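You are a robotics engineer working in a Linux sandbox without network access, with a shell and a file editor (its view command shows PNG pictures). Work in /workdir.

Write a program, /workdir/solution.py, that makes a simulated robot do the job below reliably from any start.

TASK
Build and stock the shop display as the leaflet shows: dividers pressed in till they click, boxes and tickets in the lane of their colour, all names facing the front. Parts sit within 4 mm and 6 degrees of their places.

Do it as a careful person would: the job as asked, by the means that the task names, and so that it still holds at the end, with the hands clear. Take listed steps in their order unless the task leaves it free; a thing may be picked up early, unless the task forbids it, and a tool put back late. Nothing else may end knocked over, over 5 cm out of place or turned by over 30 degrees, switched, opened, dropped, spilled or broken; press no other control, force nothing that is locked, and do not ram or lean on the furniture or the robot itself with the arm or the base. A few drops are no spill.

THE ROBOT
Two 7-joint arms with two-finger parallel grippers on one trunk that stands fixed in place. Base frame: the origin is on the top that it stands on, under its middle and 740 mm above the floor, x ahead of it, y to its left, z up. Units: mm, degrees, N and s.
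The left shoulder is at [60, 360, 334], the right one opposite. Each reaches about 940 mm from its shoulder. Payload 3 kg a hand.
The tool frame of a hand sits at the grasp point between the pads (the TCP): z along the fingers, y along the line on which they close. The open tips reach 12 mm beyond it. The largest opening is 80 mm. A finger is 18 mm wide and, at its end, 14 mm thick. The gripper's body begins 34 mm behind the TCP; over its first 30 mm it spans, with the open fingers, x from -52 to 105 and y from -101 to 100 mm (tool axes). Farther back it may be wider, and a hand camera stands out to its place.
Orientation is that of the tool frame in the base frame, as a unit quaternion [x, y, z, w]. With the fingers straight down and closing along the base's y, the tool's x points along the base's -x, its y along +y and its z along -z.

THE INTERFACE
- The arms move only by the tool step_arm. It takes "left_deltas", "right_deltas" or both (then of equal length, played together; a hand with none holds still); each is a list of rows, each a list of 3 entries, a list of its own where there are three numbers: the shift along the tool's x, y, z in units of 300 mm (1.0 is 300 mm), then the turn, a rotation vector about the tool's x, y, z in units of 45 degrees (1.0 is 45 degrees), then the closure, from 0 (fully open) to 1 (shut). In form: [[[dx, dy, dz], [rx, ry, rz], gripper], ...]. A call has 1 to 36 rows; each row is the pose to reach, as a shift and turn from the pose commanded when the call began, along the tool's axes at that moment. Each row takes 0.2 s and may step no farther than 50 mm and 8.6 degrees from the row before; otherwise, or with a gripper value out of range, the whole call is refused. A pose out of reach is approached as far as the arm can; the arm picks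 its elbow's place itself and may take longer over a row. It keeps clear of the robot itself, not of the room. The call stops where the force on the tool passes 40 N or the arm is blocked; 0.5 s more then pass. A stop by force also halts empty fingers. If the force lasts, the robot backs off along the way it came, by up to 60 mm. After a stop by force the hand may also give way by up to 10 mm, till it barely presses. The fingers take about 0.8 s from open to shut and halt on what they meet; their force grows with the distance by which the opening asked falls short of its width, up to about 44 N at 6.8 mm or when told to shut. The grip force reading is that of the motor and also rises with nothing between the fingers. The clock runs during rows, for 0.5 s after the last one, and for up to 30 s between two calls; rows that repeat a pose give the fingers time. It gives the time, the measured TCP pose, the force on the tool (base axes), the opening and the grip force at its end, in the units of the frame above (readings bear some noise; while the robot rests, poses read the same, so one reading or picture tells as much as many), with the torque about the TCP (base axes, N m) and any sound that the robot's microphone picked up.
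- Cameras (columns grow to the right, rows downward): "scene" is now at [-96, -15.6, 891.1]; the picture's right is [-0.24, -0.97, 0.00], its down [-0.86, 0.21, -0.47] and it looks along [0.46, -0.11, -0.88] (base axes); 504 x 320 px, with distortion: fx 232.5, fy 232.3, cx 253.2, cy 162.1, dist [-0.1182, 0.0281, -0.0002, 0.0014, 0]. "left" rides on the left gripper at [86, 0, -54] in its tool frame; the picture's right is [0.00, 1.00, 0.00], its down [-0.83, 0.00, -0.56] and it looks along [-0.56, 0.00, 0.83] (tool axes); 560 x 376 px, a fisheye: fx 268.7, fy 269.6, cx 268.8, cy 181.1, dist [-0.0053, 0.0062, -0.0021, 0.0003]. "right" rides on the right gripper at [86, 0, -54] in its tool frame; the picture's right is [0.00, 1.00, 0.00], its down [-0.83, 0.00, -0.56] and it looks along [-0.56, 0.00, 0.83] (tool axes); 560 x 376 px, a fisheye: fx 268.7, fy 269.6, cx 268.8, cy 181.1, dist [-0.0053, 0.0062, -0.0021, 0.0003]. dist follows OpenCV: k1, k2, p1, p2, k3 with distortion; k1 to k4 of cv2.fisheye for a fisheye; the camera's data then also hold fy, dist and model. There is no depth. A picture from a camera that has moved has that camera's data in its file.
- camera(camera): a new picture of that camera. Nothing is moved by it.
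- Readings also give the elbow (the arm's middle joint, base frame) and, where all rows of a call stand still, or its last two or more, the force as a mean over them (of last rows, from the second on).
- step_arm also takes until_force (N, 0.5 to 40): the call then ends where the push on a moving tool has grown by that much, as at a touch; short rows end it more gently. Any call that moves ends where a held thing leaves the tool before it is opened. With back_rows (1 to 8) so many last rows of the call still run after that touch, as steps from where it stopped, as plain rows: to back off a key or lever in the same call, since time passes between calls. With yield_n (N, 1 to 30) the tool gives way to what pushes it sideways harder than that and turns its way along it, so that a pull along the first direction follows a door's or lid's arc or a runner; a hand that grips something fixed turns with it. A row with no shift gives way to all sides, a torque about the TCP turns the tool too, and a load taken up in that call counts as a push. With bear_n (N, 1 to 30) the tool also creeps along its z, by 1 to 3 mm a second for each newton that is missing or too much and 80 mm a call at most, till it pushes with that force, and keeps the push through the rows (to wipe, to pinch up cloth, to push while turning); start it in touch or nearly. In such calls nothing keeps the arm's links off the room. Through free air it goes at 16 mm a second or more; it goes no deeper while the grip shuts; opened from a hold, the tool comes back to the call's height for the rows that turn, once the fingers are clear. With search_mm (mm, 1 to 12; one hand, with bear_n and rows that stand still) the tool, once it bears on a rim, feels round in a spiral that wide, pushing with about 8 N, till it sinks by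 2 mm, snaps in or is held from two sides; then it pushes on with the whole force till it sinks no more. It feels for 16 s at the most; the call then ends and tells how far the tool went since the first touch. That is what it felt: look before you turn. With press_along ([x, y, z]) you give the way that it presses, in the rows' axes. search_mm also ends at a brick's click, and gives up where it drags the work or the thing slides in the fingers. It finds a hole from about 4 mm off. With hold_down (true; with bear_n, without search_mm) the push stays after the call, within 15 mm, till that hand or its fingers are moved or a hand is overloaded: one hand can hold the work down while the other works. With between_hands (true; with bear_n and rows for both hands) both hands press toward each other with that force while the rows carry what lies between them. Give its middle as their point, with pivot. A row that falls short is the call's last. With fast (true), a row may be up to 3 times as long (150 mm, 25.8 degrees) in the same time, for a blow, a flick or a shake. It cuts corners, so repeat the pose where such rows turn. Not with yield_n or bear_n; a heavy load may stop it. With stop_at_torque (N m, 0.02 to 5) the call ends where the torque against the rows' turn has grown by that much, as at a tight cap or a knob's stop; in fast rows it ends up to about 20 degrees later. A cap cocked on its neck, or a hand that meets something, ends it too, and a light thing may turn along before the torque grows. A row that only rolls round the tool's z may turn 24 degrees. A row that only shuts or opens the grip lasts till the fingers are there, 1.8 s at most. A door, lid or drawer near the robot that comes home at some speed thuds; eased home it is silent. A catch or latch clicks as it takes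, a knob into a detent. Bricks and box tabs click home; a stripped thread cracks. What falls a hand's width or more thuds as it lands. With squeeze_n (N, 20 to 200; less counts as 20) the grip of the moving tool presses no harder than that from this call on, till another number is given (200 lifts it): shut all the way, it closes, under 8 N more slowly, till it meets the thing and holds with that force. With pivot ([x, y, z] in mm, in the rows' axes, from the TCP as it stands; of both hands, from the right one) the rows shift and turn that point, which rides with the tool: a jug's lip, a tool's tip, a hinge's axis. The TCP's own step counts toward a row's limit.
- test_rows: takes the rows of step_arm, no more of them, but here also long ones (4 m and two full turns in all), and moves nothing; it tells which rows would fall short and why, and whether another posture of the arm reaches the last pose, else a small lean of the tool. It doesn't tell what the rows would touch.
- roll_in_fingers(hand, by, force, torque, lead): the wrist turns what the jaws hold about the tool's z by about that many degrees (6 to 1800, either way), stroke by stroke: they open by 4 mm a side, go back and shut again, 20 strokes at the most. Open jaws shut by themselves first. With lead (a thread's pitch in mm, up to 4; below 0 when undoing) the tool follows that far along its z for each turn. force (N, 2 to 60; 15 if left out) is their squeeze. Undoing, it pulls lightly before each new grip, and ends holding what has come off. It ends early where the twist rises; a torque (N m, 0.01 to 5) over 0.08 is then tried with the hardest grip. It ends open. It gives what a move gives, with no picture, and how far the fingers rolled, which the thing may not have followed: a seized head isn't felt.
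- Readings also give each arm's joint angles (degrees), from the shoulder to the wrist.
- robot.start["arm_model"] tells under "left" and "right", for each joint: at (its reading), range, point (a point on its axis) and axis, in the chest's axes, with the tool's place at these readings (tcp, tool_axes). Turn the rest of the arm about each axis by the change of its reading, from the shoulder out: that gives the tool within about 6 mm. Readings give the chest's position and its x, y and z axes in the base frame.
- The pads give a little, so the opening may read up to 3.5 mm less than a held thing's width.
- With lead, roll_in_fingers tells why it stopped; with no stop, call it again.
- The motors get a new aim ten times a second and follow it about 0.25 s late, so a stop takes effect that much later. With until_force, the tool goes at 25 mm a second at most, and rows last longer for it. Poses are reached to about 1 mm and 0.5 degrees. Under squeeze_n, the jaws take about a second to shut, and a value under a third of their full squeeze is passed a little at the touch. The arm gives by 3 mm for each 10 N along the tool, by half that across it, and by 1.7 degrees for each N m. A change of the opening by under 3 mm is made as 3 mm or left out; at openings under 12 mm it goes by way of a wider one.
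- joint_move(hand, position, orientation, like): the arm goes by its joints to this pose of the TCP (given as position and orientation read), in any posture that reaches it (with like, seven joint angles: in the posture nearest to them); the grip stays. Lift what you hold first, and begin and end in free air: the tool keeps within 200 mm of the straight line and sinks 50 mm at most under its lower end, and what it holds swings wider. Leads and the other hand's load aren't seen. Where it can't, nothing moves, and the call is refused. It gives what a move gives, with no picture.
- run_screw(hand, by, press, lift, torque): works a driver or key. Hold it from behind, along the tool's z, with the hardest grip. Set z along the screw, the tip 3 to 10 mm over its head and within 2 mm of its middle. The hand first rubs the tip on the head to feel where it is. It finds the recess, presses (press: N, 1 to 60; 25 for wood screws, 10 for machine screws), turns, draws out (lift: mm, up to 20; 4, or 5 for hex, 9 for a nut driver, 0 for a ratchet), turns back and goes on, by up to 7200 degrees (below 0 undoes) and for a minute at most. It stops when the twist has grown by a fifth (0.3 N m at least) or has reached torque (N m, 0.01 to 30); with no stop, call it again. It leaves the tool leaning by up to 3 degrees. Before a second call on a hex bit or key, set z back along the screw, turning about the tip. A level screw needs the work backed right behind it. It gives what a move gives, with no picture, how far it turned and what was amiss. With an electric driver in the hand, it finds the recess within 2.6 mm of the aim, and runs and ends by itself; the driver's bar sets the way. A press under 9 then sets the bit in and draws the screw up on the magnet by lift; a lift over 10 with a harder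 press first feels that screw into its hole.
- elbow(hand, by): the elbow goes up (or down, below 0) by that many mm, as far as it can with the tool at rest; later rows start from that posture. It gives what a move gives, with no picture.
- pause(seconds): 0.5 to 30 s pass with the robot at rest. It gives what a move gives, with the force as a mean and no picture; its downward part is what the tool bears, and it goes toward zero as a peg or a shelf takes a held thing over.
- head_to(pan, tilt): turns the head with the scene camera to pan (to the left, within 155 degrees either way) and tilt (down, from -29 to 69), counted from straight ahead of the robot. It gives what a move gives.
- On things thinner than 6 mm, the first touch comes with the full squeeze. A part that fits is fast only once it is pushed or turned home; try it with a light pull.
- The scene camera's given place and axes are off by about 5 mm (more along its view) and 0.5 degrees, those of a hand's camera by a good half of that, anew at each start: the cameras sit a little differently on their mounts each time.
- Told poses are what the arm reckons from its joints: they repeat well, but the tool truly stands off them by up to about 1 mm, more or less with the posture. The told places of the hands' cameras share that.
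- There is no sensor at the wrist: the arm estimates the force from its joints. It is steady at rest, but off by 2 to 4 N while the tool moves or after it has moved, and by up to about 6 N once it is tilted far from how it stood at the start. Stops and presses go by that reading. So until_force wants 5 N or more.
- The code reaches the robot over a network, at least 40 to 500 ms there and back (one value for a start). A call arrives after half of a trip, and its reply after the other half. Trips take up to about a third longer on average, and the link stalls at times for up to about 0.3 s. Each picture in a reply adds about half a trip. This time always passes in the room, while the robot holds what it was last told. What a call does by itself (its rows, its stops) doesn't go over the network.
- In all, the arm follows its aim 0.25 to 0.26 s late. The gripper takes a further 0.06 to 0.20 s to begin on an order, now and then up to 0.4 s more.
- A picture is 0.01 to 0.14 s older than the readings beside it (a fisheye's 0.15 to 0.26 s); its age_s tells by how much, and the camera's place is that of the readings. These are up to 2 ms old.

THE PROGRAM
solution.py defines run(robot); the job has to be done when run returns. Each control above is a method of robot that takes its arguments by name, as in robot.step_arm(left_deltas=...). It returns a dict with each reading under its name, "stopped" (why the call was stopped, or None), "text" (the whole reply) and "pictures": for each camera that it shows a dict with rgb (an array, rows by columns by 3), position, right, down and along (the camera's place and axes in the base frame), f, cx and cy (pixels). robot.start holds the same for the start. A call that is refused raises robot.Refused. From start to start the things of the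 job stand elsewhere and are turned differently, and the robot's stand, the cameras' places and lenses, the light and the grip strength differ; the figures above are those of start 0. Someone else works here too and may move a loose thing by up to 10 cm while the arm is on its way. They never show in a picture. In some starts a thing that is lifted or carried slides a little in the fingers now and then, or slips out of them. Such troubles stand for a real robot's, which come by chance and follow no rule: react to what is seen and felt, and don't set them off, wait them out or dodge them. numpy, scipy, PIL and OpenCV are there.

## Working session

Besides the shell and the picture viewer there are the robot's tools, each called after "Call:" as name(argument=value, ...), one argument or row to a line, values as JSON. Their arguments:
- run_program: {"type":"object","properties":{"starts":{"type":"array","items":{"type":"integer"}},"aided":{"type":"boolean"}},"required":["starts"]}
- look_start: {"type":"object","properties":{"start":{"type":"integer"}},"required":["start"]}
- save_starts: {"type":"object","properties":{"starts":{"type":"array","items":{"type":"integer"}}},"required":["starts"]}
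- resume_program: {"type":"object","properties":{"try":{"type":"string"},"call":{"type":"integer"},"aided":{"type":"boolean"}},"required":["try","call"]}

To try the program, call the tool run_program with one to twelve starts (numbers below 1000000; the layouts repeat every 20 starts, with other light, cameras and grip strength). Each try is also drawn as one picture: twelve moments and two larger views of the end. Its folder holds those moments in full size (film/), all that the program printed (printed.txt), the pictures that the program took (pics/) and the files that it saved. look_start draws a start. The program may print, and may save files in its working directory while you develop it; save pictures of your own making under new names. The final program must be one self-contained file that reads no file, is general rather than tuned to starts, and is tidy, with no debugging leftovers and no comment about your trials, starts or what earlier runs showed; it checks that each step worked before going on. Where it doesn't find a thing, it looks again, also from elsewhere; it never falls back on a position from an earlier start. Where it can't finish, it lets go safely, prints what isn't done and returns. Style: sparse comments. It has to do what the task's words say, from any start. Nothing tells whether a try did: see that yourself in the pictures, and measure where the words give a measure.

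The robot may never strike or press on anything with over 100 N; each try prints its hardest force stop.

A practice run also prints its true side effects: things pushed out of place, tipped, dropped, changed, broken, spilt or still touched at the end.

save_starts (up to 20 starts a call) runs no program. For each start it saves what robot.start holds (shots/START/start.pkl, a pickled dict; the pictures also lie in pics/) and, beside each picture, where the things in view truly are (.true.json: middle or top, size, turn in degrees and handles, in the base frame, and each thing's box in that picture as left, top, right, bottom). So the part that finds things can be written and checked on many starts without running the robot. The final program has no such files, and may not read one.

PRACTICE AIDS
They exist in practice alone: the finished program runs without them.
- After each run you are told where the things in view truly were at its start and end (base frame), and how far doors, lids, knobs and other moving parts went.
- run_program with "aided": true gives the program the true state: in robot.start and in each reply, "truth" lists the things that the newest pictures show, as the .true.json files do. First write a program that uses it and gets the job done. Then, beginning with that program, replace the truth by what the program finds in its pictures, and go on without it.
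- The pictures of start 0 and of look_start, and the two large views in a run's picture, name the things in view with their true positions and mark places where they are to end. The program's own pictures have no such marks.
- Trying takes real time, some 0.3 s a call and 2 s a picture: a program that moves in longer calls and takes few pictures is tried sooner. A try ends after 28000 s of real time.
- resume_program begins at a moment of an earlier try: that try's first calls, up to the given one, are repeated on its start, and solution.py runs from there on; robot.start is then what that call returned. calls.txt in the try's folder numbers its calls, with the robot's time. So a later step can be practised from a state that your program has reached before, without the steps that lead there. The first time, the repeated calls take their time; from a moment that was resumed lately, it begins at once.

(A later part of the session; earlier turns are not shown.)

```bash
cd /workdir && cat src/d_plan.py
```

```text
# ---------------------------------------------------------------- planning

class Grip:
    """A way to hold a part: the tool's pose in the part's frame, and the width between the pads.

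    The part is let go `drop` above its seat; the fingers go `sink` deeper than planned, down to the table.
    """

    def __init__(self, point, closing, approach, width, cost, drop=0.0, sink=0.0):
        self.pose = pose(point, np.c_[np.cross(closing, approach), closing, approach])
        self.width, self.cost, self.drop, self.sink = width, cost, drop, sink


def grips(axis, width, points, tilts, cost=0.0, lead=0.0, back=0.0, up=Z):
    """Grips that close along an axis, best first. A lead toward the camera brings a long part's end into view."""
    return [Grip(point + lead * np.cross(up, flip * axis) + back * rot(axis * tilt) @ up, flip * axis,
                 rot(axis * tilt) @ -up, width, cost + min(0.5 * i + 0.3 * j, 3))
            for i, point in enumerate(points) for j, tilt in enumerate(tilts) for flip in (1, -1)]


def pinches(axis, width, points, down, tilt=0.0):
    """Grips across the edges of a part that lies flat; the points lie in its lower face."""
    approach = rot(axis * tilt) @ down
    tip = 14 * approach - 9 * np.sign(tilt) * np.cross(axis, approach)
    return [Grip(point - tip, flip * axis, approach, round(width), ROUGH + 0.3 * i + abs(tilt) / 10, sink=2.3)
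            for i, point in enumerate(np.array(points, float)) for flip in (1, -1)]


def body_room(shape, grip):
    body = Shape(hand(0).prisms[:len(BODY)])
    return body.distance(carry(inv(grip.pose), shape.at)).min()


@lru_cache(None)
def can_share(first, second, room=3.5):
    """Whether two hands have room on one part, as they come, shut and go."""
    return 55 < angle(first.pose[:3, 2], second.pose[:3, 2]) < 125 and all(
        hand(a.width + gap).distance(carry(inv(a.pose) @ backed(b.pose, back), hand(b.width + gap).at)).min() > room
        for gap, back in ((16, 0), (0, 0), (16, 25), (16, 50)) for a, b in ((first, second), (second, first)))


# A grip that costs this much only serves to bring a part to where it can be taken better.
ROUGH = 6
TILTS = (0, 15, -15, 30, -30, 45, -45, 60, -60)
ROUND = (90, -90, 68, -68, 112, -112, 45, -45, 135, -135, 158, -158)
RAIL_POINTS = (54, -54, 68, -68, 42, -42, 14, -14, 0)
ASKEW = (15, 26, 36, 45)
CIRCLE = (0, 22, -22) + ROUND + (180,)
GRIPS = {
    'divider': (grips(Y, 4, [(24, 0, 53)], (30, 20, 40, 10, 50, 0, -15, -30))
                + grips(Y, 4, [(-27, 0, 30), (-27, 0, 10)], ROUND, ROUGH)
                + grips(Y, 4, [(28, 0, 52), (0, 0, 42), (-27, 0, 32), (27, 0, 11)], CIRCLE, ROUGH + 2, back=5)
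                + [g for s, tilt in product((1, -1), (0, 18, -18, 34, -34))
                   for x, width in (((-27, 45), (-10, 51), (-46, 25), (46, 38.5)) if tilt else
                                    ((-27, 48), (-10, 54), (-52, 25), (52, 38.5)))
                   for g in pinches(Z, width, [(x, 2 * s, width / 2)], s * Y, tilt)]),
    'rail': (grips(X, 4, [(0, 0, 36.5)], TILTS[:5], lead=9) + grips(X, 4, [(0, 0, 33)], TILTS[:7], 2)
             + grips(X, 4, [(0, 54, 33), (0, -54, 33), (0, 75, 33), (0, -75, 33)], TILTS[:7], ROUGH)
             + [g for slope in (0, 10, -10) for g in pinches(
                 rot(slope * Y) @ Z, 34, [(2 + abs(slope) / 10, y, 17) for y in RAIL_POINTS], rot(slope * Y) @ X)]
             + pinches(rot(19.3 * Y) @ Z, 36, [(-7.6, y, 18.4) for y in RAIL_POINTS], rot(19.3 * Y) @ -X)),
    'panel': ([g for g in grips(X, 4, [(0, 0, 145)], TILTS[:5], lead=10) if g.pose[2, 0] > -0.1]
              + grips(X, 4, [(0, y, z) for z in (143, 22) for y in (0, 78, -78)], CIRCLE, ROUGH)),
    'box': (grips(X, 26, [(0, 0, 63)], TILTS) + grips(Y, 46, [(0, 0, 63)], TILTS, 1.5)
            + [g for axis, width in ((X, 26), (Y, 46))
               for g in grips(axis, width, [(0, 0, 22), (0, 0, 12), (0, 0, 34)], ROUND, ROUGH, back=5)]),
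    'ticket': (grips(Y, 40, [(0, 0, 34)], TILTS + (52, -52), ROUGH)
               + grips(Y, 40, [(0, 0, 8)], ROUND, ROUGH + 2, back=7)
               + grips(Y, 40, [(0, 0, 31), (0, 0, 19)], ROUND[:8], ROUGH + 3, back=8)
               + grips(Z, 38, [(0, 12, 19), (0, -12, 19)], ROUND[:10], ROUGH + 4, back=8, up=Y)
               + grips(X, 3, [(0, 0, 19)], CIRCLE, ROUGH + 4, back=18)
               + [g for s, tilt in product((1, -1), (0, 18, -18, 32, -32))
                  for g in pinches(Y, 40, [(1.5 * s, 0, z) for z in (19, 10, 28)], s * X, tilt)
                  + pinches(Z, 38, [(1.5 * s, y, 19) for y in (0, -10, 10)], s * X, tilt)])}
# In its pocket a ticket leaves room for the fingertips only at its top: it drops the last bit.
GRIPS['ticket'] += [Grip((x, 0, 32) + 12 * rot(Y * tilt) @ Z, flip * Y, rot(Y * tilt) @ -Z, 40, cost - flip, 7.5)
                    for x, tilt, cost in ((-1.5, -14, 1.5), (-1.5, -20, 1.7), (-1.5, -30, 2), (-3.5, -8, 2.5))
                    for flip in (1, -1)]
GRIPS = {kind: [g for g in some if body_room(SHAPES[kind], g) > 0] for kind, some in GRIPS.items()}
HOVER = {'divider': 50, 'rail': 45, 'panel': 75, 'box': 62, 'ticket': 36}


@dataclass(eq=False)
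class Move:
    """One hand's share of a carry: how it holds the thing, from where and to where.

    The hand may take a slanting plate with its pads `askew` by some degrees; they square it up as it rises.
    """
    arm: Arm
    thing: Thing
    grip: Grip
    opening: float
    cost: float
    start: np.ndarray = None
    target: np.ndarray = None
    final: bool = False
    handed: bool = False
    askew: float = 0.0

    def taking(self, T):
        return T @ self.grip.pose @ pose(R=rot(X * self.askew))


def straddles(move, opening):
    """Whether the open hand comes down round the thing without touching it."""
    tools = [inv(move.start) @ raised(move.taking(move.start), height) for height in (0, 8, 16, 24)]
    return all(min(move.thing.shape.distance(carry(T, hand(opening).at)).min(),
                   hand(opening).distance(carry(inv(T), move.thing.shape.at)).min()) > 1.5 for T in tools)


class Bench:
    """What is known about the table."""

    def __init__(self, arms):
        self.arms, self.base, self.frame = arms, None, None
        self.things, self.holders, self.furniture, self.barred = [], [], [], []
        self.fixed = [Thing('pole', np.eye(4))] + [
            Thing('column', pose(arm.shoulder * (1, 1, 0), rot(X * 90))) for arm in arms]
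        self.phantoms, self.touched = [], set()
        self.cells = grid(np.arange(-160, 161, 4.0), np.arange(-440, 441, 4.0), [0])
        self.bare = np.zeros(len(self.cells))

    def lay_out(self, T):
        """The base stands in the middle of the board at first; that is the board's frame."""
        self.base, self.frame, self.furniture = Thing('base', T), T, [Thing('furniture', T), Thing('board', T)]

    def move_base(self, change):
        for thing in [self.base] + [t for t in self.things if t.placed]:
            thing.pose = change @ thing.pose
        for arm in self.arms:
            arm.base = change @ arm.base

    def others(self, *things):
        return [t for t in [self.base] + self.things if t not in things]

    def loose(self, kind, colour):
        return [t for t in self.things if (t.kind, t.colour) == (kind, colour) and not t.placed]

    def missing(self, kind, colour):
        return KIT[kind, colour] - sum((t.kind, t.colour) == (kind, colour) for t in self.things)

    def note_bare(self, view):
        uv = view.project(carry(self.frame, self.cells))
        self.bare = np.maximum(self.bare, sample(cv2.erode(view.likeness('wood') * view.open, None), uv))

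    def note_holder(self, thing):
        """A thin part that is found standing square on the board stands in a holder."""
        kind, turn = thing.kind + ' holder', skew(thing.pose, self.frame)
        if kind in SHAPES and not thing.handled and thing.upright and thing.pose[2, 3] < BOARD + 4 and abs(turn) < 10:
            if thing.kind == 'ticket':
                thing.pose = twist(np.r_[0, 0, 0, -turn * Z], thing.middle) @ thing.pose
            place = pose(at_height(thing.pose, BOARD)[:3, 3], self.frame[:3, :3])
            known = [h for h in self.holders if np.linalg.norm(h.pose - place) < 30 or h.kind == kind == 'panel holder']
            if not known:
                self.holders.append(Thing(kind, place))
            elif thing.kind != 'panel':
                known[0].pose = place

    def room(self, shape, T, without=()):
        """The distance from a shape at T to everything else, up to 25 mm."""
        points, back = carry(T, shape.at), inv(T)
        room = min(25, points[:, 2].min() + 2)
        for thing in self.fixed + self.furniture + self.barred + self.holders + self.others(*without):
            if thing.shape.distance(carry(inv(thing.pose) @ T, shape.middle)) > shape.radius + 25:
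                continue
            for body, at in ((thing.shape, carry(inv(thing.pose), points)),
                             (shape, carry(back @ thing.pose, thing.shape.at))):
                near = at[((at > body.lo - 25) & (at < body.hi + 25)).all(1)]
                if len(near):
                    room = min(room, body.distance(near).min())
        return room

    def hand_room(self, thing, tool, opening):
        """The room for a hand that comes down on the thing."""
        room = 25
        for height in (0, 20, 50, 90):
            room = min(room, self.room(hand(opening), raised(tool, height), [thing]))
            if room < 0:
                break
        return room

    def paths(self, arm, start, goal, opening, load=None, hold=None):
        """Ways up, across at the lowest safe height, and down. Where it is tight, the hand turns in the open."""
        def room(T):
            free = self.room(hand(round(opening / 4) * 4 + 4), T, [load])
            return min(free, self.room(load.shape, T @ inv(hold), [load])) if load else free

        def clear(poses, margin, ease):
            way = (T for A, B in pairwise(poses) for T in arm.line(A, B, 25))
            tight = min(margin, ends)
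            return all(room(T) > (tight if np.linalg.norm(places - T[:2, 3], axis=1).min() < ease else margin)
                       for T in way)

        low, high = sorted((start[2, 3], goal[2, 3]))
        ends, places = min(room(start), room(goal)) - 1.5, np.array([start[:2, 3], goal[:2, 3]])
        over, under = np.arange(high, max(high, 340) + 1, 15), np.arange(low, high - 20, 20)
        detours = [[pose((self.base.middle[0] + 40, y, 0), T[:3, :3]) for T, y in zip((start, goal), ys)]
                   for ys in ((), [places[:, 1].mean()] * 2, places[:, 1])]
        # A load may slide down in the fingers, so it first gets more room below.
        tiers = [(12, 0, 18)] * bool(load) + [(12, 0, 0), (4, 0, 0), (4, 80, 0)]
        for (margin, ease, sag), via, heights in product(tiers, detours, (over, under)):
            for height in heights:
                corners = [at_height(T, height) for T in (start, *via, goal)]
                across = [arm.outward(T) for T in corners[:1] + [
                    T for A, B in pairwise(corners) for T in arm.line(A, B, 70, 30)]]
                if (all(clear([shifted(T, -Z * dip) for T in across], margin, ease) for dip in {0, sag})
                        and clear([start, across[0]], margin, np.inf) and clear([across[-1], goal], margin, np.inf)):
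                    yield across[:1] + across + across[-1:] + [goal, goal]
                    break

    def vantage(self, arm, target, yaw, down, distance):
        """A pose from which the hand's camera sees the target, as near to the wished one as can be."""
        changes = grid([0, 20, -20, 45, -45, 90, -90], [0, 10, -10, 20, -20], [0, 40, 80, -30])
        screens = [t for t in self.things if t.kind == 'panel' and t.distance(target) > 10]
        for turn, dip, back in sorted(changes, key=lambda c: np.abs(c) @ (1, 1.5, 0.5)):
            T = aimed(target, yaw + turn, down + dip, distance + back)
            sight = np.linspace(target, (T @ MOUNT)[:3, 3], 60)
            if (arm.reaches(T) and arm.stretch(T) > 228 and self.room(hand(80), T) > 15
                    and (distance > 200 or all(t.distance(sight).min() > 3 for t in screens))):
                return T
        return None

    def spots(self, thing, near, margins):
        """Bare places on the board for a thing to stand in, with each margin in turn, nearest first."""
        taken = self.cells[self.bare < 0.5]
        places = [pose((x, y, 0), rot(Z * yaw))
                  for x, y, yaw in grid(range(-100, 101, 25), range(-330, 331, 30), range(0, 360, 30))]
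        places.sort(key=lambda T: np.linalg.norm(carry(self.frame, T[:3, 3]) - near))
        for margin, T in product(margins, places):
            if not (np.abs(carry(inv(T), taken)[:, :2]) < thing.shape.hi[:2] + margin).all(1).any():
                T = self.frame @ T
                if all(self.room(thing.shape, shifted(T, Z * z), [thing]) > 8 for z in (10, 45, 80, 115)):
                    yield T

    def stands(self, thing):
        """Where the thing can stand upright to be taken anew, nearest first."""
        if thing.kind in ('box', 'rail'):
            return self.spots(thing, thing.middle, [12])
        free = [h.pose for h in self.holders if h.kind == thing.kind + ' holder'
                and all(np.linalg.norm((t.pose - h.pose)[:3, 3]) > 15 for t in self.others(thing))]
        return [T @ pose(R=rot(Z * yaw)) for T in sorted(free, key=lambda T: np.linalg.norm(T[:3, 3] - thing.middle))
                for yaw in (0, 180)]


class Planner:
    """A plan is a list of moves. Between two of them the thing changes hands, or stands somewhere for a new grip."""

    def __init__(self, bench):
        self.bench, self.arms = bench, bench.arms
        self.doubts, self.swept = Counter(), []

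    def effort(self, arm, grip, T):
        return grip.cost / 2 + self.doubts[arm, grip] + arm.strain(T @ grip.pose)

    def takes(self, arm, thing, grip, start, rough, margin):
        """The move with which the arm can take the thing from the start, if it can."""
        slant = np.degrees(np.arcsin(np.clip((start @ grip.pose)[2, 1], -1, 1)))
        for askew in [0] + [a for a in ASKEW if rough and grip.width < 5 and a < abs(slant) < a + 35]:
            move = Move(arm, thing, grip, 0, 0, start, askew=askew * np.sign(slant))
            tool, width = move.taking(start), grip.width + askew // 2
            if abs(tool[2, 1]) < 0.75 and arm.reaches(tool) and arm.reaches(arm.outward(raised(tool, 50))):
                room, opening = max((min(self.bench.hand_room(thing, tool, width + 2 * gap), gap - 2), width + 2 * gap)
                                    for gap in (10, 5))
                if room > margin and (not (askew or grip.sink) or straddles(move, opening)):
                    cost = self.effort(arm, grip, start) - 0.5 * room + 3 * abs(tool[2, 1]) + askew / 10
                    return replace(move, opening=opening, cost=cost)
        return None

    def leaves(self, arm, thing, grip, goal, final):
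        """The move with which the arm can leave the thing at the goal, if it can."""
        target = shifted(goal, Z * grip.drop * final)
        tool = target @ grip.pose
        blind = thing.kind == 'ticket' and thing.plain < 0.25 and grip.pose[0, 0] > 0
        fitting = grip.cost < ROUGH and not blind if final else not (grip.sink and thing.at(goal).upright)
        if (fitting and self.doubts[arm, grip] < 2 and arm.reaches(tool)
                and arm.reaches(raised(tool, HOVER[thing.kind]))):
            room = self.bench.hand_room(thing, tool, grip.width + 10)
            if room > (0.8 if final or grip.sink else 3):
                cost = self.effort(arm, grip, goal) - 0.4 * min(room, 5)
                return Move(arm, thing, grip, grip.width + 16, cost, target=target, final=final)
        return None

    def beginnings(self, thing, start, rough, margin=1.5):
        moves = (self.takes(arm, thing, grip, start, rough, margin) for arm in self.arms for grip in GRIPS[thing.kind]
                 if (rough or grip.cost < ROUGH) and self.doubts[arm, grip] < 2)
        return list(filter(None, moves))

    def endings(self, thing, goal, final):
        moves = (self.leaves(arm, thing, grip, goal, final) for arm in self.arms for grip in GRIPS[thing.kind])
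        return list(filter(None, moves))

    def direct(self, beginnings, goal, final):
        """Plans in which one hand carries the thing to the goal, best first."""
        pairs = ((a, self.leaves(a.arm, a.thing, a.grip, goal, final)) for a in beginnings)
        moves = [replace(a, target=b.target, final=final, cost=a.cost + b.cost) for a, b in pairs if b]
        return ([move] for move in sorted(moves, key=lambda move: move.cost))

    def passing(self, beginnings, goal, final):
        """Plans in which one hand takes the thing and gives it to the other, best first."""
        endings = self.endings(beginnings[0].thing, goal, final) if beginnings else []
        for a, b in sorted(product(beginnings, endings), key=lambda pair: pair[0].cost + pair[1].cost):
            if a.arm is not b.arm and can_share(a.grip, b.grip):
                for T in islice(self.meetings(a, b), 2):
                    yield [replace(a, target=T, handed=True), replace(b, start=T)]

    def relaying(self, beginnings, goal, final):
        """Plans in which the thing goes to the other hand and back."""
        for a in sorted(beginnings, key=lambda move: move.cost)[:6]:
            other = next(arm for arm in self.arms if arm is not a.arm)
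            spans = (Move(other, a.thing, grip, grip.width + 16, self.doubts[other, grip] + grip.cost / 2)
                     for grip in GRIPS[a.thing.kind] if not grip.sink and can_share(a.grip, grip, 5))
            spans = [replace(b, start=T) for b in islice(spans, 24) for T in islice(self.meetings(a, b), 1)]
            for b, c in islice(self.passing(spans, goal, final), 4):
                yield [replace(a, target=b.start, handed=True), b, c]

    def meetings(self, giving, taking):
        """Poses in the air in which both hands can hold the thing, each leaning to its own side."""
        thing, holds = giving.thing, {move.arm: move.grip for move in (giving, taking)}
        left, right = (holds[arm].pose for arm in self.arms)
        up, across = -unit(left[:3, 2] + right[:3, 2]), unit(right[:3, 2] - left[:3, 2])
        turned = pose(R=np.array([np.cross(across, up), across, up])) @ pose(-(left + right)[:3, 3] / 2)
        middle = self.bench.base.middle[1]
        sides = sorted((190, 0, -190), key=lambda y: abs(middle + y - thing.middle[1]))
        for z, y, yaw in grid([130, 180, 230, 280], sides, [0, 30, -30]):
            T = pose((390, middle + y, z), rot(Z * yaw)) @ turned
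            tools = [(arm, backed(T @ grip.pose, back)) for arm, grip in holds.items() for back in (0, 70)]
            if (all(arm.reaches(tool) and arm.roll(tool) < 130 for arm, tool in tools)
                    and all(self.bench.room(hand(64), tool, [thing]) > 20 for _, tool in tools)
                    and self.bench.room(thing.shape, T, [thing]) > 20):
                yield T

    def routes(self, thing, start, goal, way, stops):
        """Plans that begin in that way and stand the thing down so many times before the goal."""
        beginnings = self.beginnings(thing, start, stops > 0 or way != self.direct)
        if not stops:
            yield from way(beginnings, goal, True)
            return
        for stand in islice(self.bench.stands(thing), 60 if beginnings else 0):
            firsts = list(islice(way(beginnings, stand, False), 2))
            for rest in islice(self.routes(thing, stand, goal, self.direct, stops - 1), 2 if firsts else 0):
                yield from (first + rest for first in firsts)

    def by_sliding(self, thing, *route):
        """Slides of the panel along its holder that make room for such a route, best first."""
        moves = []
        for panel in [t for t in self.bench.loose('panel', 'panel') if t.upright and t.distance(thing.middle) < 190]:
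            start, beginnings = panel.pose, self.beginnings(panel, panel.pose, False)
            holder = next((h.pose for h in self.bench.holders if h.kind == 'panel holder'), start)
            for shift in (0, 50, -50, 75, -75, 100, -100, 115, 130):
                target = shifted(start, holder[:3, 1] * (shift - (start - holder)[:3, 3] @ holder[:3, 1]))
                if np.linalg.norm(target - start) < 20 or self.bench.room(PANEL, shifted(target, Z * 20), [panel]) < 3:
                    continue
                panel.pose = target
                after = next(self.routes(thing, thing.pose, *route), None)
                panel.pose = start
                for move, in islice(self.direct(beginnings, target, False), 2 if after else 0):
                    moves.append(replace(move, cost=sum(m.cost for m in after) + abs(shift) / 200))
        return ([move] for move in sorted(moves, key=lambda move: move.cost))

    def prospect(self, thing, T, goal):
        """How well the thing could be taken on from lying at T; 1 or more if there is a plan."""
        beginnings = self.beginnings(thing, T, True)
        return min(len(beginnings) / 8, 0.9) + any(self.passing(beginnings, goal, True))

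    def by_laying(self, thing, goal):
        """Plans that pinch a thing up from a tight place and lay it down in the open."""
        beginnings = [move for move in self.beginnings(thing, thing.pose, True, -0.5) if move.grip.sink]
        rest = centred(laid_flat(thing, True))
        for spot in islice(self.bench.spots(thing, thing.middle, (45, 25)), 200 if beginnings else 0):
            if np.linalg.norm((spot[:3, 3] - thing.middle)[:2]) > 50:
                plans = list(islice(self.direct(beginnings, spot @ rest, False), 2))
                if plans and self.prospect(thing, spot @ rest, goal) >= 1:
                    yield from plans

    def by_sweeping(self, thing, goal):
        """Pushes with the shut fingertips that leave the thing lying where it can be taken better, best first."""
        options = []
        for bearing, length in grid(np.arange(0, 360, 22.5), (20, 45, 75, 105)):
            way = rot(Z * bearing) @ self.bench.frame[:3, 0] * length
            rub = max(2 - self.bench.room(thing.shape, shifted(thing.pose, way * t + 3 * Z), [thing])
                      for t in np.linspace(0.15, 1, 8))
            if rub < 4.5:
                after = laid_flat(thing.at(shifted(thing.pose, way)), True).pose
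                tried = sum(np.linalg.norm(at - thing.middle) < 10 and angle(old, way) < 45 for at, old in self.swept)
                cost = length / 300 + max(rub, 0) / 4 + 2 * tried - self.prospect(thing, after, goal)
                options.append((cost, way))
        for _, way in sorted(options, key=lambda option: option[0]):
            yield from islice(self.pushes(thing, way), 2)

    def pushes(self, thing, way):
        """The moves with which shut fingertips can push the thing along that way."""
        (low, high), turns = thing.heights, (0, 180, 90, 270, 45, 135, 225, 315)
        edges = carry(thing.pose, thing.shape.at)
        for level, tilt, turn, arm in product((1, 8, 16), (0, 12, -12, 25, -25, 38), turns, self.arms):
            R = hand_turn(np.degrees(np.arctan2(way[1], way[0])) + turn, tilt)
            middle = pose(np.r_[thing.middle[:2], low + level] - fingertip(R, -Z), R)
            if low + level < high - 1.5 and arm.reaches(middle):
                behind = (shifted(middle, -back * unit(way)) for back in np.arange(thing.shape.radius + 25, 0, -2))
                touch = next((T for T in behind if hand(0).distance(carry(inv(T), edges)).min() < 1), None)
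                if touch is None:
                    continue
                tools = [shifted(touch, t * way - 6 * unit(way) * (t == 0)) for t in np.linspace(0, 1, 6)]
                if all(arm.reaches(T) and self.bench.hand_room(thing, T, 0) > 1.5 for T in tools):
                    point, closing, approach = (inv(thing.pose) @ tools[0])[:3, [3, 1, 2]].T
                    yield [Move(arm, thing, Grip(point, closing, approach, 0, 0), 0, 0, thing.pose,
                                shifted(thing.pose, way + 6 * unit(way)))]

    def plans(self, things, goal):
        """Ways to bring one of the things to the goal, the simplest first.

        A fallen divider comes before the others, since each one in the base leaves less room for the hand.
        """
        kind = things[0].kind
        fallen = [thing for thing in things if not thing.upright]
        ways = [*product((self.direct, self.passing), range(3 if kind == 'ticket' else 2)), (self.relaying, 0)]
        for group, (way, stops) in product((fallen * (kind == 'divider'), things), ways):
            for thing in group:
                yield from islice(self.routes(thing, thing.pose, goal, way, stops), 16)
            if kind != 'panel' and group is things:
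                yield from self.by_sliding(things[0], goal, way, stops)
        for thing, way in product(fallen, (self.by_laying, self.by_sweeping)):
            yield from islice(way(thing, goal), 30)
```

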